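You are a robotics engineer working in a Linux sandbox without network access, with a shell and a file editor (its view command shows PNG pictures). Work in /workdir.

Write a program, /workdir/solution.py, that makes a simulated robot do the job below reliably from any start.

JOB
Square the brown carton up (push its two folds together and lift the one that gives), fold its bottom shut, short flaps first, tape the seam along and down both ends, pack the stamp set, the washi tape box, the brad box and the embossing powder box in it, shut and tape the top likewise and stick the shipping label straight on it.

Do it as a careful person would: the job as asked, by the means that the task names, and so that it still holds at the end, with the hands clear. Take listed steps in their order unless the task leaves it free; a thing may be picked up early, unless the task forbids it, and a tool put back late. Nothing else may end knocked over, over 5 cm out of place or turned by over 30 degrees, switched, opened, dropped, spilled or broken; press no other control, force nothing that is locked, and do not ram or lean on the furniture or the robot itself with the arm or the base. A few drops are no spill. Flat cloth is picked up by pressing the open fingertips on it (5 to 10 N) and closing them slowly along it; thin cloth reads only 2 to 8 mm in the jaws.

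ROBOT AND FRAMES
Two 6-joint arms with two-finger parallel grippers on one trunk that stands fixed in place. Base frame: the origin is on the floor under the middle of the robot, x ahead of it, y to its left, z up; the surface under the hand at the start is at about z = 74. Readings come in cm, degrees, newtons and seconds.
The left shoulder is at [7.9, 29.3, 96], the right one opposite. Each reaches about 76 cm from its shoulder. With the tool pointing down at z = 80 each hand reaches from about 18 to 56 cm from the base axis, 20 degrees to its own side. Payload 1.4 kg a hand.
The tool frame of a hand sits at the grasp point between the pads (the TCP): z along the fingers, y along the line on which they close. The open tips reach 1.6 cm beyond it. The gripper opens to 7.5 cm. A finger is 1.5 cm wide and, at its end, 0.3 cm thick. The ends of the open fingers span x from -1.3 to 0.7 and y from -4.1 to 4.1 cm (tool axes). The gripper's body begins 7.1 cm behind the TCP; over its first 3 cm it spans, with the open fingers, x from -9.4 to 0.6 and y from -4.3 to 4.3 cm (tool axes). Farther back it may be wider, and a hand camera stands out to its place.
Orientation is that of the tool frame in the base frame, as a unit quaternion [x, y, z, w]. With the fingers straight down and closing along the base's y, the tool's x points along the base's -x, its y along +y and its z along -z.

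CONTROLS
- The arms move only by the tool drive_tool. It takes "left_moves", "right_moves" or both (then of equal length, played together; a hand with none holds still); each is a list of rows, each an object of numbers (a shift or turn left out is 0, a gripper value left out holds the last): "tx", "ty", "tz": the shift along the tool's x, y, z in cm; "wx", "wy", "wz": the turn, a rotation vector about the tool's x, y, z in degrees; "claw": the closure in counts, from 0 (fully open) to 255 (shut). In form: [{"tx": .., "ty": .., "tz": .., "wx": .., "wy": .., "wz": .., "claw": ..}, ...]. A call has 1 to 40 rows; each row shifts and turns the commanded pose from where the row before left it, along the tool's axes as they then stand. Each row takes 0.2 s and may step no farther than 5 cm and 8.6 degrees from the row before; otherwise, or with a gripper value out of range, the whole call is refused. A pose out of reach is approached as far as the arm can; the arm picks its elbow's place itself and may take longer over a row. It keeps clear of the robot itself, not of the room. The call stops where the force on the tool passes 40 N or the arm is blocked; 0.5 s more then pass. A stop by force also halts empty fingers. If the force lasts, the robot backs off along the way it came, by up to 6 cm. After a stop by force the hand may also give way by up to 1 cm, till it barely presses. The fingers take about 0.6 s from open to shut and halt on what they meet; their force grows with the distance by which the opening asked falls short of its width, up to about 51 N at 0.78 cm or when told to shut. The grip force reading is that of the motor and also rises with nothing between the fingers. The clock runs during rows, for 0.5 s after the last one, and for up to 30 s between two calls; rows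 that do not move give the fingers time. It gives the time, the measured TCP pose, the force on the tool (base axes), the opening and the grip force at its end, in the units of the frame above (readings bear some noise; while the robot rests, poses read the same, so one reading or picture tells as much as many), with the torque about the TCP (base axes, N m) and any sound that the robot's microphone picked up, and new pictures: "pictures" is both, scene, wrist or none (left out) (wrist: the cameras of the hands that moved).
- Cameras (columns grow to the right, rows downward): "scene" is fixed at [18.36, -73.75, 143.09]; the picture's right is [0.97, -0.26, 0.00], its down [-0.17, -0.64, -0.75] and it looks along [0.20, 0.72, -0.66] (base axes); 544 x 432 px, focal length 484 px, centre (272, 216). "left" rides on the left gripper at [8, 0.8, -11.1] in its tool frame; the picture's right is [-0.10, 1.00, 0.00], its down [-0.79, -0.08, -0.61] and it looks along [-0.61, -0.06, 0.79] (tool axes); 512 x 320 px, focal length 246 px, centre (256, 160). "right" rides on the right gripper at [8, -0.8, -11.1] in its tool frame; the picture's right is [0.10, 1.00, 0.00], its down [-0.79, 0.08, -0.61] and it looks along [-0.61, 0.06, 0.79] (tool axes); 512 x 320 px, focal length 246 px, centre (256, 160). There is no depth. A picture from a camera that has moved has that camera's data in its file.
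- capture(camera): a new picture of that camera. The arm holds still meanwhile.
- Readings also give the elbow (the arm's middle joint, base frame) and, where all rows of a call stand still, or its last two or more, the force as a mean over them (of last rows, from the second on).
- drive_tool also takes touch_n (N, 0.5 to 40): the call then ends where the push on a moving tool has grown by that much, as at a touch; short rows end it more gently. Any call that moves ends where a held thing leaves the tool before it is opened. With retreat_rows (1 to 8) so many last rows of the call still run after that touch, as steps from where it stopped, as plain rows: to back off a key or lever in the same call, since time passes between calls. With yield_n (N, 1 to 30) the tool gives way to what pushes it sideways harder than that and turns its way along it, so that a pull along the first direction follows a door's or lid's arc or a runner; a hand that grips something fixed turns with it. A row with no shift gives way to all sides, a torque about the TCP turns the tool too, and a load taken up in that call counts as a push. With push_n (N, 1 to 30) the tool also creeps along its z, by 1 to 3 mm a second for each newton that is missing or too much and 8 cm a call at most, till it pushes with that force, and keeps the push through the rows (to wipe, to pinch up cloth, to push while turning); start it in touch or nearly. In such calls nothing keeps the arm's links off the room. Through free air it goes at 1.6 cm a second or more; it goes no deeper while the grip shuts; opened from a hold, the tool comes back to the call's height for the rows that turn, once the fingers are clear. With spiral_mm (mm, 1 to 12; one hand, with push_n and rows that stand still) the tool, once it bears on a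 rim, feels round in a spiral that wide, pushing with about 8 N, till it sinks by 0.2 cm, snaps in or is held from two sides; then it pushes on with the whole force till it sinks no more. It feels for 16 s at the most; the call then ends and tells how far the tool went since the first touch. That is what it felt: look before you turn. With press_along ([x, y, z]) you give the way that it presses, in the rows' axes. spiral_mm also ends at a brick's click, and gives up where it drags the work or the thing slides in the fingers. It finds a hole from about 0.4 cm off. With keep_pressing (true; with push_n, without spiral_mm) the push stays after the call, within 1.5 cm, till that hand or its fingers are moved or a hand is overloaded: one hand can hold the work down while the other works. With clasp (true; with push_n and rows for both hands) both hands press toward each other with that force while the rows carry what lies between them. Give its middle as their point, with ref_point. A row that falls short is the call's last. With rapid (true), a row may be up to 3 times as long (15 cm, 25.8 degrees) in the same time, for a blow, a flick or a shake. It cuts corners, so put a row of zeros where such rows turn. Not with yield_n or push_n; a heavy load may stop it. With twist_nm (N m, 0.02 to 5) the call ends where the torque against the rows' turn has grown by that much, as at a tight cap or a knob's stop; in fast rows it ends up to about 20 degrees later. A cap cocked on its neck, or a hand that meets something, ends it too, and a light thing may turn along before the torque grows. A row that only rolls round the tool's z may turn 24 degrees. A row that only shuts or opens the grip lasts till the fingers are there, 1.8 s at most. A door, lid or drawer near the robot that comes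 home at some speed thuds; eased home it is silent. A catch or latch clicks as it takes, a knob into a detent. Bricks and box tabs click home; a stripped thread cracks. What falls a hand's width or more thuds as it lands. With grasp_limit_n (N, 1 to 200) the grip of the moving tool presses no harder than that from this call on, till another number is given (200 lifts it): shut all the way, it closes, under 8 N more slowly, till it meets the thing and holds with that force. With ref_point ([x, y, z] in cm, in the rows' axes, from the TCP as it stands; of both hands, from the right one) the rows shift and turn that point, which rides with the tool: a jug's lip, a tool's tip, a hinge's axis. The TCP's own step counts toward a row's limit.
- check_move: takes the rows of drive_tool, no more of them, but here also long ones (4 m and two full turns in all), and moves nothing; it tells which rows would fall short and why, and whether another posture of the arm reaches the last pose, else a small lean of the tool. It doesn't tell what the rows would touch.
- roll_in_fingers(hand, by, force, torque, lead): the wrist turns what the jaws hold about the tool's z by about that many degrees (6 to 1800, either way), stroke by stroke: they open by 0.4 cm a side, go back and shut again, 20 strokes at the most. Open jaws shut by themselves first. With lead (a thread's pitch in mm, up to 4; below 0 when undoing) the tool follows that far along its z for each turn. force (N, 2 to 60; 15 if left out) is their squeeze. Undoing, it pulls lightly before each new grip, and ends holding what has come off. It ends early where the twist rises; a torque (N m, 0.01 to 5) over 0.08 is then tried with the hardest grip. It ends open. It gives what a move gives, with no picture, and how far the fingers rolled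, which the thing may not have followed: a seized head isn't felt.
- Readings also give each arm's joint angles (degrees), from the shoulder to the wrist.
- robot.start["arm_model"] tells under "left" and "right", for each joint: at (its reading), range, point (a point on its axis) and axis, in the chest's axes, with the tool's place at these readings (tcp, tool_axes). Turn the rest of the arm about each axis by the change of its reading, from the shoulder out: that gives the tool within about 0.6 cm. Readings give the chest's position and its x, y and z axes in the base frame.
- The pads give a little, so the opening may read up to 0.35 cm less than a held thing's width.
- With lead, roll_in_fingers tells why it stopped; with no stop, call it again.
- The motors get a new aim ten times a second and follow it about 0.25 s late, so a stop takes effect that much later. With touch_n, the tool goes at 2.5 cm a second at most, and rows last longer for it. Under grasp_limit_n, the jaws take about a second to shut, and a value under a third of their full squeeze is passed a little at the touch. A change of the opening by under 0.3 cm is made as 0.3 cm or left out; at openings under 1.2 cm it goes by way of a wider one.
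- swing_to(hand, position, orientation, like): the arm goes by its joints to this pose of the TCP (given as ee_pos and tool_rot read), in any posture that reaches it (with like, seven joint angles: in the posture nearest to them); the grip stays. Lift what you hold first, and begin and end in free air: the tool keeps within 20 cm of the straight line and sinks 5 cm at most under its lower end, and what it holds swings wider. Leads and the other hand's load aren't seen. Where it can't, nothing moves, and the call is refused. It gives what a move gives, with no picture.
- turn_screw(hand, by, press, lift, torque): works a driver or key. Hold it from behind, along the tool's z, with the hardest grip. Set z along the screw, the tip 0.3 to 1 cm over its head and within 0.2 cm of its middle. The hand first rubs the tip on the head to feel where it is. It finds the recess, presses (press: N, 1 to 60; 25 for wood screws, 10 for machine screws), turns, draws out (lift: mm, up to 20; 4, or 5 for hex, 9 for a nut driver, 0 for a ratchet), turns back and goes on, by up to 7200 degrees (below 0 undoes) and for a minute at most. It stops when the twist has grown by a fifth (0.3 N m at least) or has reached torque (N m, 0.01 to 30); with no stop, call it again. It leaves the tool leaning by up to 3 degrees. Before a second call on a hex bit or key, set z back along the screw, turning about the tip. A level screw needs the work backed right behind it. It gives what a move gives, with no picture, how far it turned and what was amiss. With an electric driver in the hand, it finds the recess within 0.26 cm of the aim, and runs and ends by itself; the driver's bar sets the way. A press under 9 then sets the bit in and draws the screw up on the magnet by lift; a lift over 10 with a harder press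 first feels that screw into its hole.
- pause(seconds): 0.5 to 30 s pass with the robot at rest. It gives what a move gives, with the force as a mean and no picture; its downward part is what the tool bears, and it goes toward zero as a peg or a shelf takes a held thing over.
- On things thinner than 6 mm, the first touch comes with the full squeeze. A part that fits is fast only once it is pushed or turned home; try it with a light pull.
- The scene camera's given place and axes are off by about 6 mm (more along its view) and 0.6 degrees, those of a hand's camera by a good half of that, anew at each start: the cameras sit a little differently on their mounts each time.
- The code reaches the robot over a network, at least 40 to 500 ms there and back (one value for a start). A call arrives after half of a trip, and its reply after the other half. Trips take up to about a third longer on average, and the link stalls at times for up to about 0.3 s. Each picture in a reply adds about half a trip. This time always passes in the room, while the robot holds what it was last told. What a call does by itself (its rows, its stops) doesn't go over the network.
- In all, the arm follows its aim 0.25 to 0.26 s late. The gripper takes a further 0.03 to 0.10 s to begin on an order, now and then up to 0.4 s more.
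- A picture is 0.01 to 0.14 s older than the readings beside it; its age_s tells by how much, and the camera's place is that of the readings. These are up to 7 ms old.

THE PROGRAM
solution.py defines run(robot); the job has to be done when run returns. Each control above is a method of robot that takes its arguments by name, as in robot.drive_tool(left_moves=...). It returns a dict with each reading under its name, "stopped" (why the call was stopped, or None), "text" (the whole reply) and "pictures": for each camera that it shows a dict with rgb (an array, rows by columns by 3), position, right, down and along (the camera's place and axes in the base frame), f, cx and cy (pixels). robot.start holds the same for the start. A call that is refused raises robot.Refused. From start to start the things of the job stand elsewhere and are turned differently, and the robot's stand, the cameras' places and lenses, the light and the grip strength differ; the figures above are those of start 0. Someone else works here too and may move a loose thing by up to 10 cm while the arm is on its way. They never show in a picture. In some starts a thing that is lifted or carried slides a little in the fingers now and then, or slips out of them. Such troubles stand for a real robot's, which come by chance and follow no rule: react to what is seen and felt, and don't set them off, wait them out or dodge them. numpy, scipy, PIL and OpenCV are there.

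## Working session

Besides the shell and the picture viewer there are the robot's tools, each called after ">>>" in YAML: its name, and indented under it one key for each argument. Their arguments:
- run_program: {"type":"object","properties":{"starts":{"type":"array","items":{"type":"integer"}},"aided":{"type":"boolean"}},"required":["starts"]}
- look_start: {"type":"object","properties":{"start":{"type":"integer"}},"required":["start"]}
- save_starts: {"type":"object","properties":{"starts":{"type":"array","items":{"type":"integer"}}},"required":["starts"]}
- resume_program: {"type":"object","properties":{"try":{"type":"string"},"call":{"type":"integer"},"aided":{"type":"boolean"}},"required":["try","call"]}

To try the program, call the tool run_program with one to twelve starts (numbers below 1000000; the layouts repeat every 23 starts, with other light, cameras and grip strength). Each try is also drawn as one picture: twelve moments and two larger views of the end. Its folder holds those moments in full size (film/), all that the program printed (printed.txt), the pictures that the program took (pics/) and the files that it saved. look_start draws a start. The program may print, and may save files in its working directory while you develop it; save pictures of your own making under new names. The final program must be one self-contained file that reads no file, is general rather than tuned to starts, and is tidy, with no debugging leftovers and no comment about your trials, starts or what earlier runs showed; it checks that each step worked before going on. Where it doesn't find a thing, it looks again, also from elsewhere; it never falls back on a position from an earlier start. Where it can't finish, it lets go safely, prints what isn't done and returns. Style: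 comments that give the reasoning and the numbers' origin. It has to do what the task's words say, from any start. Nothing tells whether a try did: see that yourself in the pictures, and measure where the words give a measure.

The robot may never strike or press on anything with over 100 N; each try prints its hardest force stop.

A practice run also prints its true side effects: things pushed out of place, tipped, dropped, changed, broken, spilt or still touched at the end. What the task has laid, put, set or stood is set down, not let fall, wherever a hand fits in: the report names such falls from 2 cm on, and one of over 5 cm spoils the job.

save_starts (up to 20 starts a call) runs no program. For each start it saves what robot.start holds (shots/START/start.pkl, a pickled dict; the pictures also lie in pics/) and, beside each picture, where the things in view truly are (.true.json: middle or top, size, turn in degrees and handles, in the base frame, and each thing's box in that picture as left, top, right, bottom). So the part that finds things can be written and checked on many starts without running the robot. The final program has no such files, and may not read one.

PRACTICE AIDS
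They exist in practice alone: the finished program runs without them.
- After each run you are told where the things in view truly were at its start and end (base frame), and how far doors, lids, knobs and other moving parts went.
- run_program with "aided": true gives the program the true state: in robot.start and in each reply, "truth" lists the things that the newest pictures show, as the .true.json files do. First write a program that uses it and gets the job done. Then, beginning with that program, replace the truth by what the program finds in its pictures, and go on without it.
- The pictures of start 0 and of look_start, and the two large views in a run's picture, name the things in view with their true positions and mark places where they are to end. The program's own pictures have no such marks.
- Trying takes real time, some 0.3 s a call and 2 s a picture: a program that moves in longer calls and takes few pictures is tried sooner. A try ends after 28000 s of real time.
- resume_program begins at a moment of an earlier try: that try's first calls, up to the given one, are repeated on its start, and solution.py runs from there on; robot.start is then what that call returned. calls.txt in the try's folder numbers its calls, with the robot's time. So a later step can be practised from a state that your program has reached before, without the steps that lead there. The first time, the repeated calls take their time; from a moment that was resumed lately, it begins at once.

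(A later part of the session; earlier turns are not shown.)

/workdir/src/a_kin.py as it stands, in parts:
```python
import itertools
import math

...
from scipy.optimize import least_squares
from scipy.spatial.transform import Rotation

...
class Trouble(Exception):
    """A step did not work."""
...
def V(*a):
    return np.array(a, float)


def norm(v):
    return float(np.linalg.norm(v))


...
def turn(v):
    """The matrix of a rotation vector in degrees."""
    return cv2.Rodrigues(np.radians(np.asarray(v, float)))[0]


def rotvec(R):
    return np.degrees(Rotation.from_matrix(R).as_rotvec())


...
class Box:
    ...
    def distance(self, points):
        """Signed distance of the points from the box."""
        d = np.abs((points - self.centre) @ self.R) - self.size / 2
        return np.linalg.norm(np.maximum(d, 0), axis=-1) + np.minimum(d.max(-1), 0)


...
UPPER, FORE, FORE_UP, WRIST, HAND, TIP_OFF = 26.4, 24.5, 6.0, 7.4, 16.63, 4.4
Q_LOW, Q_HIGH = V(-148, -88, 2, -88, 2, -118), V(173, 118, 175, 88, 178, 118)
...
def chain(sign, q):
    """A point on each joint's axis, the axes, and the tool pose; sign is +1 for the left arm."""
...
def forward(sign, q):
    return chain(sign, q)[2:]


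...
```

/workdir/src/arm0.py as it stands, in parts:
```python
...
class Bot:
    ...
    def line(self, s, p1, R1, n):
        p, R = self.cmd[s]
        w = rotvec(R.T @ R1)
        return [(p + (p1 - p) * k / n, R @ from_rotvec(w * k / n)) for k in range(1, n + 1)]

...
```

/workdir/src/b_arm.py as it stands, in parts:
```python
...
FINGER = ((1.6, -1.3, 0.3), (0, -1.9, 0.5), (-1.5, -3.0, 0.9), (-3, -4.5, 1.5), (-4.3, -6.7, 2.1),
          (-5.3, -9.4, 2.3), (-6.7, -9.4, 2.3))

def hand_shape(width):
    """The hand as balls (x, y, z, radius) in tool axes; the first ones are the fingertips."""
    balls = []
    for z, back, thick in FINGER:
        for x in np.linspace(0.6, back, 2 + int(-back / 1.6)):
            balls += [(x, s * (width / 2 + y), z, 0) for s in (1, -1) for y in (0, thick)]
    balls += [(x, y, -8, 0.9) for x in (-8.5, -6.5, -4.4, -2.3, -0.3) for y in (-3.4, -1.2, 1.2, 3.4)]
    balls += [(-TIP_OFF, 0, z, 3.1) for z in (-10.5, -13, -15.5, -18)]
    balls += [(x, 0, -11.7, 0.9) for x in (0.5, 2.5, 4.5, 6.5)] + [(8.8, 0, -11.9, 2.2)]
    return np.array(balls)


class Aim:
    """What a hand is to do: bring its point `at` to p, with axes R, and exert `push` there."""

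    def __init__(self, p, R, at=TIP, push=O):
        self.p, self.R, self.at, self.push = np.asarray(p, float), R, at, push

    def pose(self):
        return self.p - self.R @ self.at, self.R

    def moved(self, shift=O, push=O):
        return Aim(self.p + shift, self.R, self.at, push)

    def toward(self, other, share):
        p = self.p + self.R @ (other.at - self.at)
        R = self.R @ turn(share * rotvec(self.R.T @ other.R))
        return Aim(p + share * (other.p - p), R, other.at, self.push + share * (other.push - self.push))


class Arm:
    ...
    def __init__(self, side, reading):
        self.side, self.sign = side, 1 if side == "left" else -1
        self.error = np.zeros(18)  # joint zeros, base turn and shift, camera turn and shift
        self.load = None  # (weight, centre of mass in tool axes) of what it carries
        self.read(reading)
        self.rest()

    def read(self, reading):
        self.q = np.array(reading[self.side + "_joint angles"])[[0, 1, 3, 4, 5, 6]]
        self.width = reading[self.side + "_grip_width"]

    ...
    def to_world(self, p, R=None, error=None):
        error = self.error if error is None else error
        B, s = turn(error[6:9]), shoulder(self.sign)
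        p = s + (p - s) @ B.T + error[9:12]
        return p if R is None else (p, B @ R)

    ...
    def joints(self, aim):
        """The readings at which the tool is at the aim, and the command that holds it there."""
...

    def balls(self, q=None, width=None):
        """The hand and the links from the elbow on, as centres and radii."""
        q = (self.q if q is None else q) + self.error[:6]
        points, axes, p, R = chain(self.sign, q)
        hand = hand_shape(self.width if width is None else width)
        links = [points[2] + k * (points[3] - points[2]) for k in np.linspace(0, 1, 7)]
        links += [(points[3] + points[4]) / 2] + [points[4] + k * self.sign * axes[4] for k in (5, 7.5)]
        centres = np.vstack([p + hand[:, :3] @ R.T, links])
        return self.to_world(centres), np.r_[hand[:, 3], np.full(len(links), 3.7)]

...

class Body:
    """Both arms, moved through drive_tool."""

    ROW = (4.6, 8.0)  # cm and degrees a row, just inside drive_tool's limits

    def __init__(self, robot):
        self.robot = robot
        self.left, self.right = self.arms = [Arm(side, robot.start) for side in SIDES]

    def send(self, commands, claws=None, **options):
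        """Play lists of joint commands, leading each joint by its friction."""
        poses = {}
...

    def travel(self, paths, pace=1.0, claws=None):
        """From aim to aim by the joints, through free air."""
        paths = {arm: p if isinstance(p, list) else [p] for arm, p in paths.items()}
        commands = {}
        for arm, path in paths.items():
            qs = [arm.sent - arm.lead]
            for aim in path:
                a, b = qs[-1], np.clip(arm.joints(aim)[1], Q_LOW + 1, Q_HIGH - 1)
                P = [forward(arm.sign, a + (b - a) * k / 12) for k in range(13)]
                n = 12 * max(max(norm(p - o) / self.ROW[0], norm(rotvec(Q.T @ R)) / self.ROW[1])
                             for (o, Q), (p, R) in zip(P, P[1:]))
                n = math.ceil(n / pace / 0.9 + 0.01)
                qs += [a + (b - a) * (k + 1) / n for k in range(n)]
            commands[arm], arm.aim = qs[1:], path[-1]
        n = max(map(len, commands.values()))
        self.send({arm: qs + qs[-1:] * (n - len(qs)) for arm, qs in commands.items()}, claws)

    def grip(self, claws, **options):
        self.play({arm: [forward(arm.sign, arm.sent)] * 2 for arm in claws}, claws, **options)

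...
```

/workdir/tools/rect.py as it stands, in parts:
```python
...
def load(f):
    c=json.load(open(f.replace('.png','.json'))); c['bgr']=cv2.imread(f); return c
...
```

```bash
cd /workdir; cat tools/truecam.py tools/fitkin.py tools/dry.py tools/crop.py tools/mont.py; cat exp/e15.py exp/e16.py exp/e17.py; cat shots/13/pics/*scene.true.json | head -c 3500; ls shots/13/pics; cat shots/13/pics/*left.json
```

```text
import sys,pickle,itertools; sys.path.insert(0,'/workdir/src')
from kin import *
np.set_printoptions(precision=2,suppress=True,linewidth=200)
S8=np.array(list(itertools.product((-.5,.5),repeat=3)))
ITEMS=('stamp set','washi tape box','brad box','embossing powder box')
def corners(t): return V(*t['centre'])+(S8*t['size'])@rot(Z,t['yaw']).T
def camR(c):
    u,_,v=np.linalg.svd(np.column_stack([c['right'],c['down'],c['along']])); return u@v
def masks(rgb):
    f=cv2.GaussianBlur(rgb.astype('f4'),(0,0),.7)+4
    a=np.log(f[...,0]/f[...,1]); b=np.log(f[...,2]/f[...,1])
    return dict(zip(ITEMS,((a>.62)&(b<-.55)&(f[...,0]>60),(b>.1)&(a>.25),(a<.0)&(b<-.5),(b<-1.05)&(a<.45)&(a>.1))))
def project(P,p,R,c):
    D=(P-p)@R; return D[:,:2]/D[:,2:]*c['f']+[c['cx']-.5,c['cy']-.5]
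def fitcam(c,T):
    p0,R0=V(*c['position']),camR(c); M=masks(c['rgb']); H,W=c['rgb'].shape[:2]; ob=[]
    dark=cv2.dilate((c['rgb'].max(2)<55).astype('u1'),np.ones((5,5)))
    for n in ITEMS:
        if n not in T: continue
        P=corners(T[n]); u=project(P,p0,R0,c); A=cv2.contourArea(cv2.convexHull(u.astype('f4')))
        k,lab,st,ce=cv2.connectedComponentsWithStats(cv2.morphologyEx(M[n].astype('u1'),cv2.MORPH_OPEN,np.ones((2,2))))
        best=[(np.linalg.norm(ce[i]-u.mean(0)),i) for i in range(1,k) if .4*A<st[i,4]<1.6*A]
        if not best or min(best)[0]>50: continue
        m=(lab==min(best)[1]).astype('u1'); ct=max(cv2.findContours(m,cv2.RETR_EXTERNAL,cv2.CHAIN_APPROX_NONE)[0],key=len)[:,0]
        ct=ct[(ct[:,0]>1)&(ct[:,1]>1)&(ct[:,0]<W-2)&(ct[:,1]<H-2)]; ct=ct[dark[ct[:,1],ct[:,0]]==0]
        if len(ct)>25: ob.append((P,ct[::2].astype(float)))
    if len(ob)<3: return
    def res(x):
        r=[]
        for P,ct in ob:
            h=cv2.convexHull(project(P,p0+x[:3],from_rotvec(x[3:6])@R0,c).astype('f4'),returnPoints=False)[:,0]
            u=project(P,p0+x[:3],from_rotvec(x[3:6])@R0,c)[h]; e=np.roll(u,-1,0)-u; nn=np.c_[e[:,1],-e[:,0]]/np.linalg.norm(e,axis=1)[:,None]
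            r.append((ct@nn.T-(u*nn).sum(1)).max(1)+x[6])
        return np.concatenate(r+[x[:3]*.3])
    s=least_squares(res,np.zeros(7)); s=least_squares(res,s.x,loss='cauchy',f_scale=.8)
    return p0+s.x[:3],from_rotvec(s.x[3:6])@R0,s.x,np.median(np.abs(s.fun)),len(ob),ob
if __name__=='__main__':
    L=pickle.load(open(sys.argv[1]+'/log.pkl','rb')); T={}; out=[]
    for e in L:
        for t in e['r'].get('truth') or []: T[t['name']]=t
        cam=e['tag']
        if cam not in('left','right'): continue
        c=e['r']['pictures'][cam]; f=fitcam(c,T)
        if f is None or f[3]>.6: continue
        p=V(*e['last'][cam+'_ee_pos']); R=Ro.from_quat(e['last'][cam+'_tool_rot']).as_matrix()
        x=f[2]; dR=from_rotvec(x[3:6]); tip=f[0]+dR@(p-V(*c['position']))-p
        q=np.array(e['last'][cam+'_joint angles'])[[0,1,3,4,5,6]]
        out.append((cam,q,p,R,c,f))
        print(e['n'],cam[0],f[4],'dcam',x[:3],'dtcp',tip,'dw',x[3:6],'tool',R.T@x[3:6],'%.2f'%f[3],np.round(q).astype(int))
    pickle.dump(out,open(sys.argv[1]+'/cams.pkl','wb'))
import sys; sys.path.insert(0,'/workdir/tools')
from truecam import *
def model(side,q,c,x):
    # x: 6 joint offsets, 3 cam rot (tool axes), 3 cam shift, 3 base rot, 3 base shift, 6 joint gains
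    p,R=fk(side,q); p1,R1=fk(side,q+x[:6]+x[18:24]*(q-V(20,15,100,55,85,10))/100)
    cp=R.T@(V(*c['position'])-p)+x[9:12]; cR=from_rotvec(x[6:9])@R.T@camR(c)
    o=V(6,30 if side=='left' else -30,96); B=from_rotvec(x[12:15])
    return o+B@(p1+R1@cp-o)+x[15:18], B@R1@cR
def res(x,data,side):
    r=[]
    for cam,q,p,R,c,f in data:
        pp,RR=model(side,q,c,x)
        for P,ct in f[5]: r.append((project(P,pp,RR,c)-project(P,f[0],f[1],c)).mean(0))
    return np.concatenate(r)
if __name__=='__main__':
  for run in sys.argv[1:]:
    D=pickle.load(open(run+'/cams.pkl','rb'))
    for side in SIDES:
        data=[d for d in D if d[0]==side]
        for name,sg in (('joints',[5]*6+[.4]*3+[.25]*3+[1e-3]*12),('+base',[5]*6+[.4]*3+[.25]*3+[1]*6+[1e-3]*6),('+gain',[5]*6+[.4]*3+[.25]*3+[1]*6+[3]*6)):
            s=least_squares(lambda x:np.r_[res(x,data,side),x/np.array(sg)],np.zeros(24),loss='soft_l1')
            print(run[-7:],side,name,'rms %.2f'%s.fun[:-24].std(),'dq',s.x[:6],'cam',s.x[6:9],s.x[9:12],*(['base',s.x[12:18]] if name!='joints' else []),*(['gain',s.x[18:]] if name=='+gain' else []))
# dry run of solution.py with perfect following
import sys,pickle,json,os,glob
sys.path.insert(0,'/workdir'); os.makedirs('/tmp/dry',exist_ok=True); os.chdir('/tmp/dry')
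import solution as S, numpy as np
n=sys.argv[1]
class Fake:
    class Refused(Exception): pass
    def __init__(s):
        s.start=pickle.load(open(f'/workdir/shots/{n}/start.pkl','rb')); T={}
        for f in glob.glob(f'/workdir/shots/{n}/pics/*.true.json'):
            for t in json.load(open(f))['things']: T[t['name']]=t
        T.setdefault('red tape gun',dict(name='red tape gun',centre=[42.4,-41.9,76.9],yaw=10))
        T['brown carton right wall']=dict(name='brown carton right wall',now=90)
        s.start['truth']=list(T.values()); s.d=dict(s.start); s.d['text']=''; s.d['stopped']=None; s.d.pop('pictures')
        if S.RESUME:
            d=pickle.loads(S.zlib.decompress(S.base64.b64decode(S.RESUME))); s.d.update(d['last']); s.d['truth']=[]; s.start=s.d
            b=S.dec(d['state'],{},None); b=getattr(b,'body',b)
            for a in b.arms: s.d[a.side+'_joint angles']=list(np.insert(a.sent,2,0))
        s.P={h:S.forward(g,np.delete(s.d[h+'_joint angles'],2)) for h,g in (('left',1),('right',-1))}
    def drive_tool(s,**k):
        for h,g in (('left',1),('right',-1)):
            p,R=s.P[h]; m=99
            for r in k.get(h+'_moves',[]):
                p=p+R@[r.get(a,0) for a in('tx','ty','tz')]; R=R@S.turn([r.get(a,0) for a in('wx','wy','wz')])
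                q,sp=S.inverse(g,p,R); mm=min((q-S.Q_LOW).min(),(S.Q_HIGH-q).min(),8*sp)
                if mm<m: m,qq=mm,q
                if 'claw' in r: s.d[h+'_grip_width']=7.5*(1-r['claw']/255)
            if m<2: print('!! margin',h,round(m,1),np.round(qq))
            s.P[h]=p,R; s.d[h+'_joint angles']=list(np.insert(S.inverse(g,p,R)[0],2,0))
        return dict(s.d)
    def capture(s,**k): return dict(s.d)
    pause=capture
S.run(Fake())
# crop.py run pattern cols scale x0 x1 y0 y1 [first last]
import cv2,glob,numpy as np,sys
a=sys.argv; f=sorted(glob.glob(f'/workdir/runs/{int(a[1]):03d}*/{a[2]}')); cols=int(a[3]); s=float(a[4]); x0,x1,y0,y1=map(int,a[5:9])
if len(a)>9: f=f[int(a[9]):int(a[10]) if len(a)>10 else None]
ims=[]
for x in f:
    i=cv2.resize(cv2.imread(x)[y0:y1,x0:x1],(int((x1-x0)*s),int((y1-y0)*s)),interpolation=cv2.INTER_CUBIC if s>1 else cv2.INTER_AREA); cv2.putText(i,x.split('/')[-1][:-4],(3,12),0,.42,(0,255,255),1); ims.append(i)
while len(ims)%cols: ims.append(ims[0]*0)
cv2.imwrite('/workdir/v/a.png',np.vstack([np.hstack(ims[k:k+cols]) for k in range(0,len(ims),cols)]))
import sys, cv2, numpy as np
# mont.py out scale cols files...
out=sys.argv[1]; s=float(sys.argv[2]); cols=int(sys.argv[3]); fs=sys.argv[4:]
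ims=[cv2.imread(f) for f in fs]
ims=[cv2.resize(i,None,fx=s,fy=s,interpolation=cv2.INTER_CUBIC if s>1 else cv2.INTER_AREA) for i in ims]
h=max(i.shape[0] for i in ims); w=max(i.shape[1] for i in ims)
rows=(len(ims)+cols-1)//cols
M=np.zeros((rows*h,cols*w,3),np.uint8)
for k,i in enumerate(ims):
    r,c=divmod(k,cols); M[r*h:r*h+i.shape[0],c*w:c*w+i.shape[1]]=i
    t='/'.join(fs[k].split('/')[-3:]).replace('pics/','').replace('.png','')
    cv2.putText(M,t[-34:],(c*w+3,r*h+12),0,0.42,(0,255,255),1)
cv2.imwrite(out,M)
def main(b):
    L,R=b.arms
    C,G=standing(b); m=G[:,1]; truenose(b)
    def P(y,z,psi,F=O): return gun(C+G@V(0,y,z),ori(psi,m),F)
    w=-10.35-1.2
    b.move({R:P(w-2,-6,20)}); b.settle(R); snap(b,'scene'); truenose(b)
    b.move({R:P(w,-6,20)},step=.5); b.move({R:P(w,-6,20,4*m)},step=.5); tell(b); angles(b,'scene')
    b.robot.pause(seconds=1)
    b.move({R:P(w,-3,20,4*m+1*Z)},step=.5); tell(b); angles(b,'scene')
    b.move({R:P(w,0,20,3*m+1*Z)},step=.5); tell(b); angles(b,'scene','left')
    b.move({R:[P(w+.35,1.2,20,2*m-2*Z),P(w+1.2,1.55,20,m-4*Z),P(w+3,1.55,15,m-5*Z)]},step=.5); tell(b); angles(b,'scene','left')
    b.robot.mark('corner',b)
    b.move({R:P(w+8,1.55,5,m-5*Z)},step=.5); tell(b); angles(b,'scene','left','right')
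    print(list(b.robot.truth))
    b.robot.mark('top',b)
def main(b):
    L,R=b.arms
    C,G=standing(b); m=G[:,1]; truenose(b)
    def P(y,z,psi,F=O): return gun(C+G@V(0,y,z),ori(psi,m),F)
    b.move({L:[L.aim.moved(),L.aim.moved(4*Z+3*Y)]},step=1); angles(b,'scene')
    b.travel({L:Aim(V(47,21,88),Rz(-20)@Rx(-48)@Rz(-70)@DOWN)}); snap(b,'left')
    w=10.35+1.2
    b.move({R:P(3,1.55,-10,m-5*Z)},step=.7,swing=3); tell(b,R); angles(b,'scene','left')
    b.move({R:P(9,1.55,-25,m-5*Z)},step=.7,swing=3); tell(b,R); angles(b,'scene','left')
    b.robot.mark('end',b)
    b.move({R:[P(w-1.2,1.55,-28,m-4*Z),P(w-.35,1.2,-31,-3*Z),P(w,.2,-35,-Z)]},step=.5); tell(b,R); angles(b,'scene','left')
    b.move({R:P(w-.2,-3,-39,-Z)},step=.5); tell(b,R); angles(b,'left')
    b.move({R:P(w-.4,-6,-42,-Z)},step=.5); tell(b,R); angles(b,'scene','left')
    b.robot.mark('down',b)
    for psi in (-35,-25,-15):
        b.move({R:P(w,-6.3,psi,-Z)},step=.5,swing=3); tell(b,R); angles(b,'left')
    b.move({R:P(w+4,-6.3,-15)},step=.5,swing=3); tell(b,R); angles(b,'scene','left')
import re
def main(b):
    L,R=b.arms; out=[]
    def probe(a,p0,R0,d):
        p,Rt=forward(a.sign,a.sent); n=25
        rows=[dict(zip(("tx","ty","tz","wx","wy","wz"),map(float,[*Rt.T@(p0-p),*rotvec(Rt.T@R0)])))]+[dict(zip(("tx","ty","tz"),map(float,R0.T@d/n)))]*n
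        t=b.robot.r.check_move(**{a.side+'_moves':rows})['text']
        m=re.search(r'row (\d+): ([^;]*);[^\d]*([\d.]+) cm',t)
        if not m: print(t[:150]); return
        k=int(m[1]); pb=p0+d/n*(k-1)-unit(d)*float(m[3]); q=inverse(a.sign,pb,R0)[0]; o=L if a is R else R
        out.append((a.side,q,o.q.copy(),m[2])); print(k,m[2][-22:],m[3],pb)
    for a in b.arms: a.error[:]=0; a.rest()
    b.travel({L:Aim(V(30,35,98),DOWN),R:Aim(V(32,-20,98),DOWN)},claws={L:0,R:0})
    probe(R,V(12,-5,100),Rz(90)@DOWN,-25*Z); probe(R,V(32,-5,82),Rz(90)@DOWN,-25*X); probe(R,V(36,-12,76),DOWN,-25*X)
    probe(R,V(45,-5,90),Rz(35)@Ry(-70)@DOWN,-25*X); probe(R,V(35,0,100),Rz(35)@Ry(-70)@DOWN,-20*Z); probe(R,V(30,-30,80),DOWN,-18*X)
    probe(R,V(12,-5,100),Rz(90)@DOWN,-25*X)
    for pl,Rl in ((V(36,8,90),DOWN),(V(36,0,90),Rx(-40)@DOWN),(V(36,0,90),Rz(-40)@Ry(-60)@Rz(-90)@DOWN)):
        b.travel({R:Aim(V(32,-30,98),DOWN)}); b.travel({L:Aim(pl,Rl)})
        for p0,R0 in ((V(36,-18,92),DOWN),(V(36,-18,92),Rx(40)@DOWN),(V(27,-18,100),Rz(40)@DOWN),(V(38,-18,105),Rz(30)@Ry(-70)@DOWN)): probe(R,p0,R0,30*Y)
    pickle.dump(out,open('probe.pkl','wb'))
{"time_s": 0.0, "things": [{"name": "brown carton", "centre": [36.8, -6.3, 74.2], "size": [20.0, 9.6, 0.4], "yaw": -91.0, "tilt": 0, "foot_top_z": [74.0, 74.3]}, {"name": "stamp set", "centre": [31.6, 10.8, 75.5], "size": [7.8, 4.8, 3.0], "yaw": -42.0, "tilt": 0, "foot_top_z": [74.0, 77.0], "box": [226, 196, 265, 226]}, {"name": "brown carton inside", "top": [32.6, -6.2, 81.3], "size": [18.8, 12.8], "yaw": -91.0}, {"name": "washi tape box", "centre": [28.4, 20.3, 75.9], "size": [7.2, 4.6, 3.8], "yaw": 1.0, "tilt": 0, "foot_top_z": [74.0, 77.8], "box": [205, 173, 234, 202]}, {"name": "brad box", "centre": [46.5, 8.0, 75.2], "size": [6.4, 4.2, 2.4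], "yaw": 86.0, "tilt": 0, "foot_top_z": [74.0, 76.4], "box": [297, 193, 322, 220]}, {"name": "embossing powder box", "centre": [46.3, 18.0, 75.7], "size": [6.8, 4.4, 3.4], "yaw": 12.0, "tilt": 0, "foot_top_z": [74.0, 77.4], "box": [278, 165, 311, 194]}, {"name": "shipping label", "centre": [56.2, 17.2, 81.5], "size": [7.6, 11.4, 0.0], "yaw": -87.0, "tilt": 0, "foot_top_z": [81.4, 81.6], "box": [307, 142, 362, 169]}, {"name": "brown carton left bottom flap", "centre": [28.9, -3.1, 74.8], "handles": [[26.1, -5.3, 74.9]], "moves": "turns", "axis": [-0.02, -1.0, 0.03], "pivot": [32.4, -3.2, 74.8], "now": 0.0, "shut_open": [90.0, 0.0], "box": [228, 232, 275, 281]}, {"name": "brown carton front bottom flap", "centre": [28.4, -6.1, 74.2], "handles": [[25.8, -2.8, 74.2]], "moves": "turns", "axis": [0.02, 1.0, 0.0], "pivot": [32.0, -6.2, 74.2], "now": 0.0, "shut_open": [90.0, 0.0], "box": [226, 240, 273, 306]}, {"name": "brown carton back bottom flap", "centre": [28.1, -20.1, 75.1], "handles": [[25.3, -23.2, 75.1]], "moves": "turns", "axis": [-0.02, -1.0, 0.0], "pivot": [31.6, -20.2, 75.1], "now": 0.0, "shut_open": [90.0, 0.0], "box": [241, 276, 303, 360]}, {"name": "brown carton left wall", "centre": [36.9, -3.3, 74.8], "moves": "turns", "axis": [-1.0, 0.02, 0.0], "pivot": [36.7, -10.3, 74.9], "now": 2.0, "shut_open": [90.0, 0.0], "box": [258, 224, 315, 274]}, {"name": "brown carton right bottom flap", "centre": [28.4, -23.1, 74.4], "handles": [[25.7, -20.8, 74.3]], "moves": "turns", "axis": [0.02, 1.0, -0.03], "pivot": [32.0, -23.2, 74.4], "now": -0.0, "shut_open": [90.0, 0.0], "box": [269, 351, 303, 361]}, {"name": "brown carton back wall", "centre": [36.5, -20.3, 75.1], "moves": "turns", "axis": [-1.0, 0.02, 0.0], "pivot": [36.2, -30.3, 74.9], "now": 178.0, "shut_open": [90.0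, 0.0], "box": [273, 265, 353, 352]}, {"name": "brown carton right wall", "centre": [36.4, -23.3, 74.4], "moves": "turns", "axis": [-1.0, 0.02, 0.0], "pivot": [36.6, -16.3, 74.3], "now": 2.0, "shut_open": [90.0, 0.0], "box": [305, 341, 351, 353]}, {"name": "brown carton left top flap", "centre": [44.9, -3.5, 74.8], "handles": [[47.6, -3.6, 74.8]], "moves": "turns", "axis": [0.02, 1.0, -0.03], "pivot": [41.3, -3.4, 74.8], "now": 0.0, "shut_open": [90.0, 0.0], "box": [296, 219, 346, 265]}, {"name": "brown carton front top flap", "centre": [45.2, -6.5, 74.2], "handles": [[47.9, -6.6, 74.2]], "moves": "turns", "axis": [-0.02, -1.0, 0.0], "pivot": [41.6, -6.4, 74.2], "now": 0.0, "shut_open": [90.0, 0.0], "box": [318, 220, 346, 266]}]}000_left.json
000_left.png
000_left.true.json
000_right.json
000_right.png
000_right.true.json
000_scene.json
000_scene.png
000_scene.true.json
{"position": [22.63, 14.29, 111.59], "right": [0.101, 0.9948, -0.0153], "down": [0.7843, -0.0702, 0.6164], "along": [0.6121, -0.0743, -0.7873], "f": 246.0, "cx": 256.0, "cy": 160.0, "age_s": 0.044}
```

View /workdir/v/maps.png

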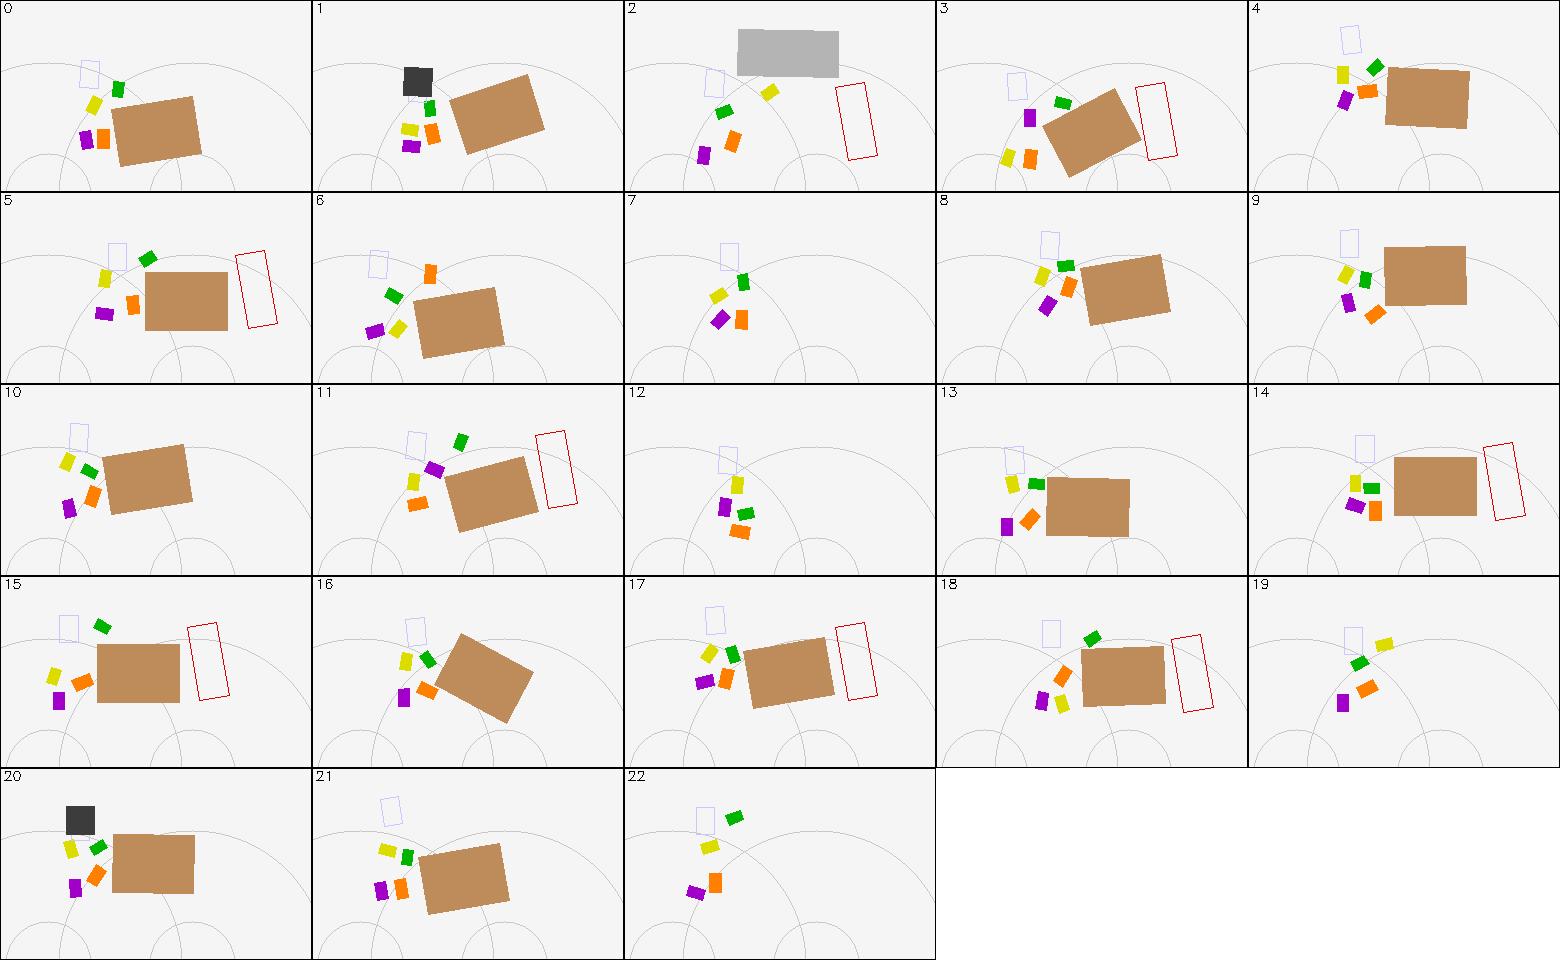

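```bash
cd /workdir; python tools/mont.py v/a.png 1.0 3 shots/13/pics/*scene.png shots/2/pics/*scene.png shots/7/pics/*scene.png shots/13/pics/*left.png shots/2/pics/*left.png shots/7/pics/*left.png shots/13/pics/*right.png shots/2/pics/*right.png shots/7/pics/*right.png
```

```text
(no output)
```

View /workdir/v/a.png

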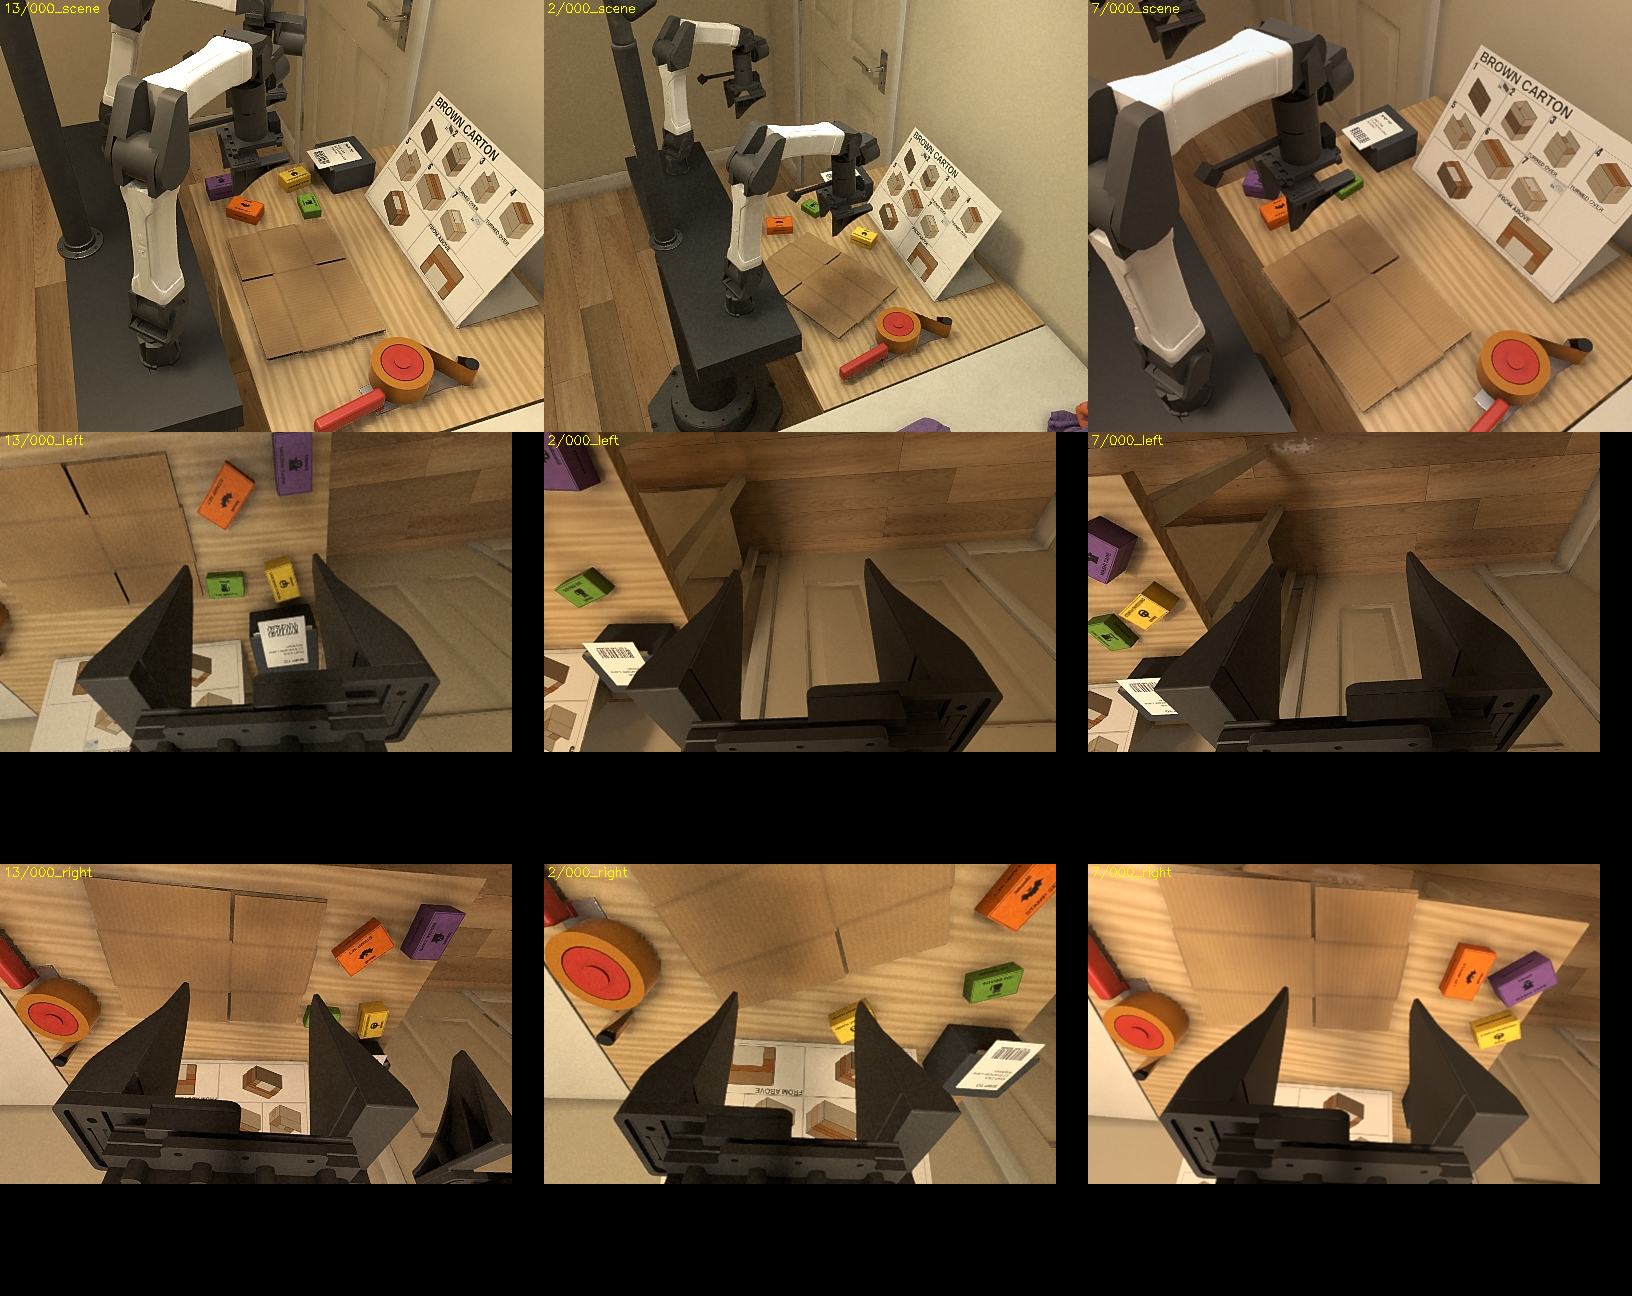

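```bash
cd /workdir; cp -r src old/src_v1; cp exp/common.py old/common_v1.py
python - <<'E'
import re
s=open('src/b_arm.py').read()
a=s.index('def hand_shape'); b=s.index('class Aim')
s=s[:a]+'''# The robot's own stand: its platform, its post and the two arm bases.
STAND = [Box((-4, 0, 80), np.eye(3), (40, 88, 12)), Box((-3, 0, 125), np.eye(3), (14, 14, 80)),
         Box((6, 30, 91), np.eye(3), (13, 12, 12)), Box((6, -30, 91), np.eye(3), (13, 12, 12))]


@functools.lru_cache(maxsize=None)
def hand_shape(width):
    """The hand as balls (x, y, z, radius) in tool axes: fingers, rail, motor, camera."""
    balls = []
    for z, back, thick in FINGER:
        for x in np.linspace(0.6, back, 2 + int(-back / 1.6)):
            balls += [(x, s * (width / 2 + y), z, 0) for s in (1, -1) for y in (0, thick)]
    balls += [(x, y, -8, 0.9) for x in (-8.5, -6.5, -4.4, -2.3, -0.3) for y in (-3.4, -1.2, 1.2, 3.4)]
    balls += [(-TIP_OFF, 0, z, 3.1) for z in (-10.5, -13, -15.5, -18)]
    balls += [(x, 0, -11.7, 0.9) for x in (0.5, 2.5, 4.5, 6.5)] + [(8.8, 0, -11.9, 2.2)]
    return np.array(balls)


def clearance(balls, boxes):
    return min([(box.distance(balls[:, :3]) - balls[:, 3]).min() for box in boxes], default=99.0)


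def separation(a, b):
    return (cdist(a[:, :3], b[:, :3]) - a[:, 3:] - b[:, 3]).min()


'''+s[b:]
s=s.replace('''        self.load = None  # (weight, centre of mass in tool axes) of what it carries
''','''        self.load = None  # (weight, centre of mass in tool axes) of what it carries
        self.cargo = np.zeros((0, 4))  # the same thing as balls in tool axes
''')
a=s.index('    def balls(self'); b=s.index('class Body')
s=s[:a]+'''    def balls(self, q=None, width=None, true=True):
        """The hand, its cargo and the links as balls, where they truly are or where they are read."""
        q = (self.q if q is None else q) + true * self.error[:6]
        points, axes, p, R = chain(self.sign, q)
        hand = np.vstack([hand_shape(round(self.width if width is None else width, 1)), self.cargo])
        share = np.linspace(0, 1, 7)[:, None]
        links = np.vstack([points[1] + share[3:] * (points[2] - points[1]), points[2] + share * (points[3] - points[2]),
                           (points[3] + points[4]) / 2, points[4] + np.outer((5, 7.5), self.sign * axes[4])])
        centres = np.vstack([p + hand[:, :3] @ R.T, links])
        return np.c_[self.to_world(centres) if true else centres, np.r_[hand[:, 3], np.full(len(links), 3.7)]]


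'''+s[b:]
a=s.index('    def travel(self'); b=s.index('    def grip(self')
s=s[:a]+'''    def room(self, qs, boxes, widths=None):
        """The least gap between the arms in qs, at those readings, and the boxes, the stand and each other.

        The robot guards itself by its readings, while real contact goes by the true places: both count.
        """
        shapes = [{arm: arm.balls(qs.get(arm), (widths or {}).get(arm), true) for arm in self.arms}
                  for true in (True, False)]
        return min(*(separation(*both.values()) for both in shapes),
                   *(clearance(shapes[0][arm], boxes) for arm in qs),
                   *(clearance(both[arm], STAND) for both in shapes for arm in qs))

    def way(self, start, goal, boxes, widths):
        """Joint waypoints for the arms in goal, round the boxes: a road map, checked as it is used."""
        arms, rng = list(goal), np.random.default_rng(0)
        levers = np.tile(V(45, 45, 40, 28, 22, 16), len(arms)) * np.pi / 180  # cm a degree, at the most

        def split(q):
            return dict(zip(arms, q.reshape(-1, 6)))

        def room(q):
            return self.room(split(q), boxes, widths)

        def free(a, b):
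            n = math.ceil(norm((b - a) * levers) / 2.5) + 1
            return all(room(a + (b - a) * k) > need for k in rng.permutation(np.arange(1, n)) / n)

        nodes = [np.concatenate([qs[arm] for arm in arms]) for qs in (start, goal)]
        need = min(2.5, room(nodes[0]) - 0.4, room(nodes[1]) - 0.4)
        if free(*nodes):
            return [goal]
        if len(arms) > 1:
            return None
        checked = {}
        for spread in (10, 18, 28, 40):
            for _ in range(60):
                q = nodes[0] + (nodes[1] - nodes[0]) * np.clip(rng.uniform(-0.4, 1.4), 0, 1)
                q = np.clip(q + spread * rng.normal(size=6), Q_LOW + 12, Q_HIGH - 12)
                if q[2] > 35 and abs(q[0]) < 95 and room(q) > 3:
                    nodes.append(q)
            cost = cdist(nodes * levers, nodes * levers) + 8
            for (i, j), ok in checked.items():
                cost[i, j] = cost[j, i] = cost[i, j] * ok
            for _ in range(80):
                before = dijkstra(cost, indices=1, return_predecessors=True)[1]
                route = [0]
                while route[-1] >= 0 and route[-1] != 1:
                    route.append(before[route[-1]])
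                if route[-1] < 0:
                    break
                for i, j in zip(route, route[1:]):
                    if (i, j) not in checked:
                        checked[i, j] = free(nodes[i], nodes[j])
                    if not checked[i, j]:
                        cost[i, j] = cost[j, i] = 0
                        break
                else:
                    return [split(nodes[i]) for i in route[1:]]
        return None

    def travel(self, aims, boxes, claws=None, pace=1.0):
        """Through free air to the aims: both arms at once where the way is straight, else in turn."""
        start = {arm: arm.sent - arm.lead for arm in aims}
        goal = {arm: np.clip(arm.joints(aim)[1], Q_LOW + 1, Q_HIGH - 1) for arm, aim in aims.items()}
        widths = {arm: max(arm.width, width) for arm, width in (claws or {}).items()}
        waypoints = self.way(start, goal, boxes, widths)
        if waypoints is None:
            if len(aims) == 1:
                raise Trouble("no free way for the %s arm" % next(iter(aims)).side)
            for arm in sorted(aims, key=lambda a: -self.room({a: goal[a]}, [])):
                self.travel({arm: aims[arm]}, boxes, {a: w for a, w in (claws or {}).items() if a is arm}, pace)
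            return
        commands = {arm: [] for arm in aims}
        for a, b in zip([start] + waypoints, waypoints):
            n = 0
            for arm in aims:
                P = [forward(arm.sign, a[arm] + (b[arm] - a[arm]) * k / 12) for k in range(13)]
                n = max(n, *(max(norm(p - o) / self.ROW[0], norm(rotvec(Q.T @ R)) / self.ROW[1])
                             for (o, Q), (p, R) in zip(P, P[1:])))
            n = math.ceil(12 * n / pace + 0.01)
            for arm in aims:  # one row of rest at each waypoint keeps the arm from cutting the corner
                commands[arm] += [a[arm] + (b[arm] - a[arm]) * min(1, (k + 1) / n) for k in range(n + 1)]
        for arm, aim in aims.items():
            arm.aim = aim
        self.send(commands, claws)

'''+s[b:]
s=s.replace("ROW = (4.6, 8.0)  # cm and degrees a row, just inside drive_tool's limits","ROW = (4.0, 7.2)  # cm and degrees a row in free air, inside drive_tool's limits")
open('src/b_arm.py','w').write(s)
s=open('src/a_kin.py').read()
s=s.replace("import itertools\n","import functools\nimport itertools\n").replace("from scipy.spatial.transform","from scipy.sparse.csgraph import dijkstra\nfrom scipy.spatial.distance import cdist\nfrom scipy.spatial.transform")
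open('src/a_kin.py','w').write(s)
E
python - <<'E'
import pickle,glob,json
for r in ('048','049','057','034','037'):
    L=pickle.load(open(glob.glob(f'/workdir/runs/{r}*/log.pkl')[0],'rb')); print(r,len(L),[(e['n'],e['tag'][0]) for e in L][:60])
N={}
for f in sorted(glob.glob('/workdir/shots/*/pics/*.true.json')):
    for t in json.load(open(f))['things']:
        if 'brown' not in t['name']: N.setdefault(t['name'],[]).append((f.split('/')[3],t))
for k,v in N.items(): print(k,len(v),set(tuple(t['size']) for s,t in v if 'size' in t), [ (s,t['centre'],t['yaw']) for s,t in v][:3] if len(v)<20 else '')
E
```

```text
048 26 [(0, 's'), (88, 'l'), (90, 'l'), (92, 'l'), (94, 'l'), (96, 'l'), (98, 'l'), (100, 'l'), (102, 'l'), (104, 'l'), (106, 'l'), (108, 'l'), (110, 'l'), (112, 'l'), (114, 'l'), (116, 's'), (118, 's'), (125, 's'), (126, 'l'), (129, 'r'), (132, 'r'), (134, 'r'), (135, 's'), (137, 's'), (138, 'l'), (139, 'r')]
049 11 [(0, 's'), (144, 's'), (147, 's'), (150, 's'), (152, 's'), (153, 'l'), (155, 's'), (156, 'l'), (158, 's'), (159, 'l'), (160, 'r')]
057 14 [(0, 's'), (1, 's'), (2, 'l'), (4, 'l'), (9, 'l'), (10, 's'), (12, 'l'), (13, 's'), (15, 'l'), (16, 's'), (18, 'l'), (19, 's'), (21, 'l'), (22, 's')]
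034 9 [(0, 's'), (29, 's'), (32, 'l'), (33, 'r'), (36, 's'), (38, 's'), (40, 's'), (42, 's'), (46, 's')]
037 12 [(0, 's'), (58, 'r'), (60, 'r'), (62, 'r'), (64, 'r'), (66, 'r'), (68, 'r'), (70, 'r'), (73, 'r'), (75, 'r'), (77, 'r'), (79, 'r')]
stamp set 69 {(7.8, 4.8, 3.0)} 
washi tape box 69 {(7.2, 4.6, 3.8)} 
brad box 69 {(6.4, 4.2, 2.4)} 
embossing powder box 69 {(6.8, 4.4, 3.4)} 
shipping label 69 {(7.6, 11.4, 0.0)} 
label feeder 6 {(12.0, 11.8, 7.5)} [('1', [53.7, 5.8, 77.7], -92.0), ('1', [53.7, 5.8, 77.7], -92.0), ('1', [53.7, 5.8, 77.7], -92.0)]
red tape gun 24 {(30.7, 12.5, 5.8)} 
carton leaflet 3 {(42.0, 19.3, 26.5)} [('2', [65.8, -18.4, 87.3], -91.0), ('2', [65.8, -18.4, 87.3], -91.0), ('2', [65.8, -18.4, 87.3], -91.0)]
```

```bash
cd /workdir; cat > tools/cls.py <<'E'
import cv2,numpy as np,sys
def cls(rgb):
    f=cv2.GaussianBlur(rgb.astype('f4'),(0,0),.7)+4
    a=np.log(f[...,0]/f[...,1]); b=np.log(f[...,2]/f[...,1]); l=f.max(2)
    return {(255,128,0):(a>.62)&(b<-.75)&(l>40),(200,0,255):(b>.08)&(a>.22)&(l>25),(0,255,0):(a<.08)&(b<-.55)&(l>25),(255,255,0):(b<-1.05)&(a<.56)&(a>.12)&(l>40),(255,0,0):(a>.75)&(b>-.7)&(l>50),(255,255,255):(a<.17)&(b>-.28)&(l>140)}
ims=[]
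for f in sys.argv[1:]:
    rgb=cv2.imread(f)[...,::-1]; o=(rgb.mean(2,keepdims=True)*.35).repeat(3,2).astype('u1')
    for c,m in cls(rgb).items(): o[m]=c
    M=np.zeros((340,520,3),'u1'); o=o[-340:,-520:]; M[:o.shape[0],:o.shape[1]]=o[...,::-1]; ims.append(M)
cv2.imwrite('v/a.png',np.vstack([np.hstack(ims[k:k+3]) for k in range(0,len(ims),3)]))
E
python tools/cls.py shots/{13,2,7}/pics/*scene.png shots/{13,2,7}/pics/*right.png shots/{0,5,18}/pics/*left.png
```

```text
(no output)
```

View /workdir/v/a.png

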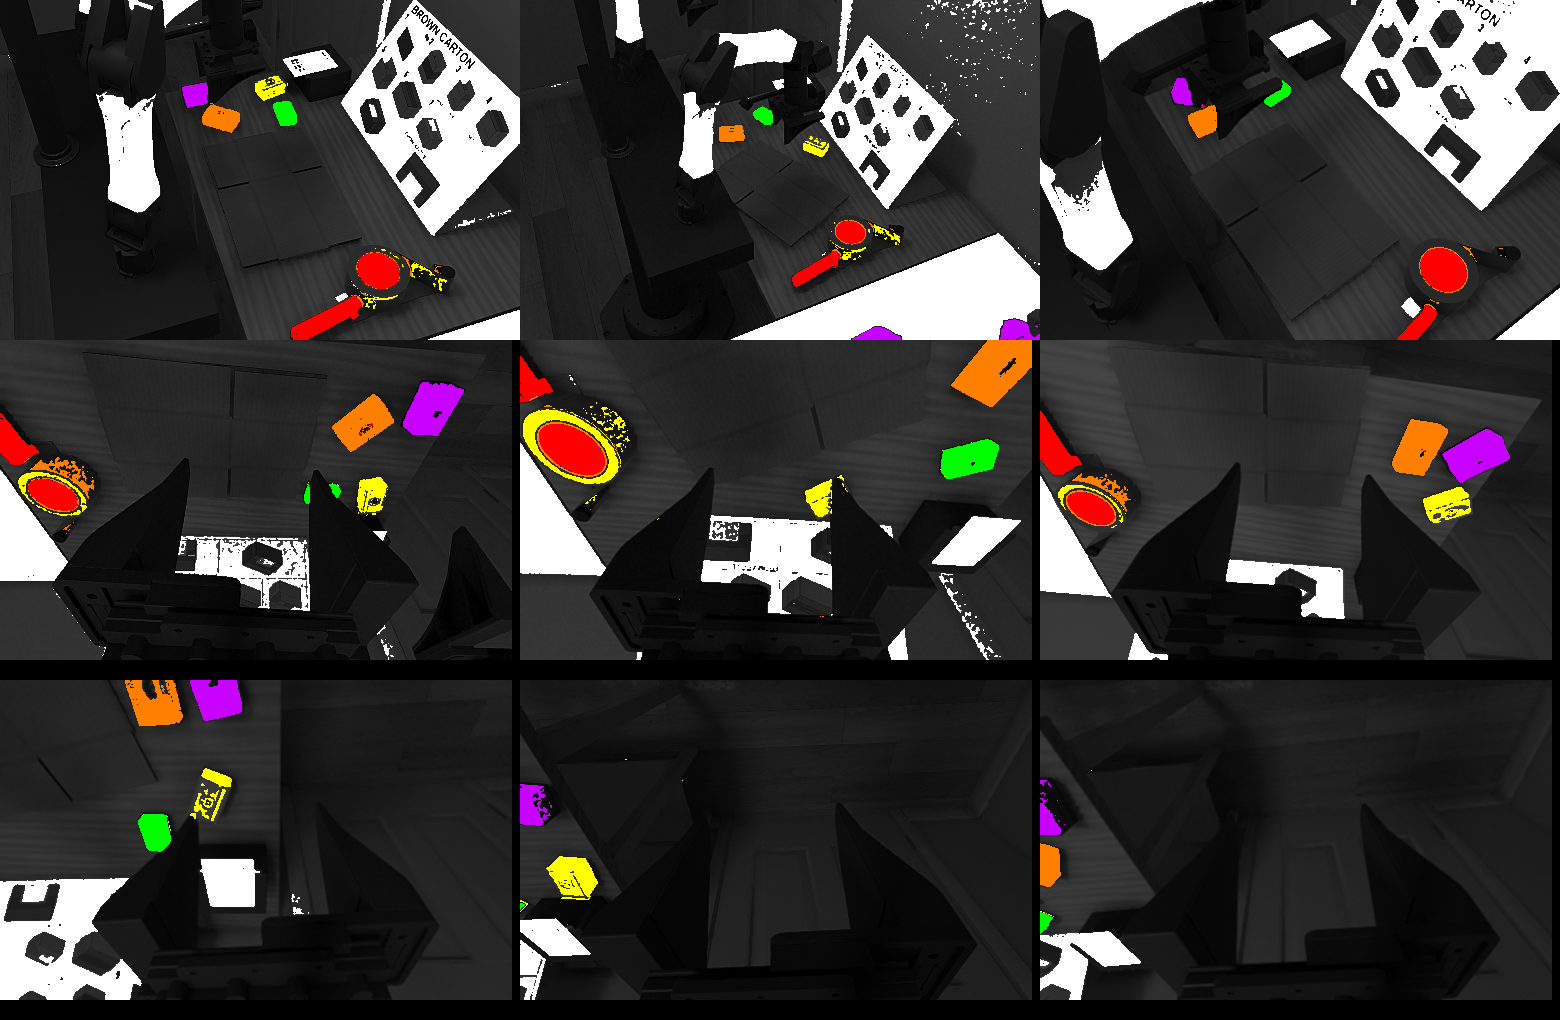

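```bash
cd /workdir; cat > /tmp/h.py <<'E'
import cv2,numpy as np,glob,json
H=np.zeros((3,300,300))
for f in sorted(glob.glob('shots/*/pics/*.png')):
    rgb=cv2.imread(f)[...,::-1]; g=cv2.GaussianBlur(rgb.astype('f4'),(0,0),.7)+4
    a=np.log(g[...,0]/g[...,1]); b=np.log(g[...,2]/g[...,1]); l=g.max(2); m=l>45
    h=np.histogram2d(b[m],a[m],300,[[-2.4,.6],[-.8,2.2]])[0]; H[['left','righ','scen'].index(f.split('_')[-1][:4])]+=h
I=np.log1p(H.sum(0)); I=cv2.applyColorMap((I/I.max()*255).astype('u1'),cv2.COLORMAP_TURBO); I=cv2.resize(I[:, :250],None,fx=2.4,fy=2.4)
for k in np.arange(-2,.6,.5): y=int((k+2.4)*240); cv2.line(I,(0,y),(600,y),(200,200,200),1); cv2.putText(I,'b%.1f'%k,(2,y-2),0,.4,(255,255,255))
for k in np.arange(-.5,1.6,.5): x=int((k+.8)*240); cv2.line(I,(x,0),(x,720),(200,200,200),1); cv2.putText(I,'a%.1f'%k,(x+2,12),0,.4,(255,255,255))
cv2.imwrite('v/a.png',I)
E
python /tmp/h.py
```

```text
(no output)
```

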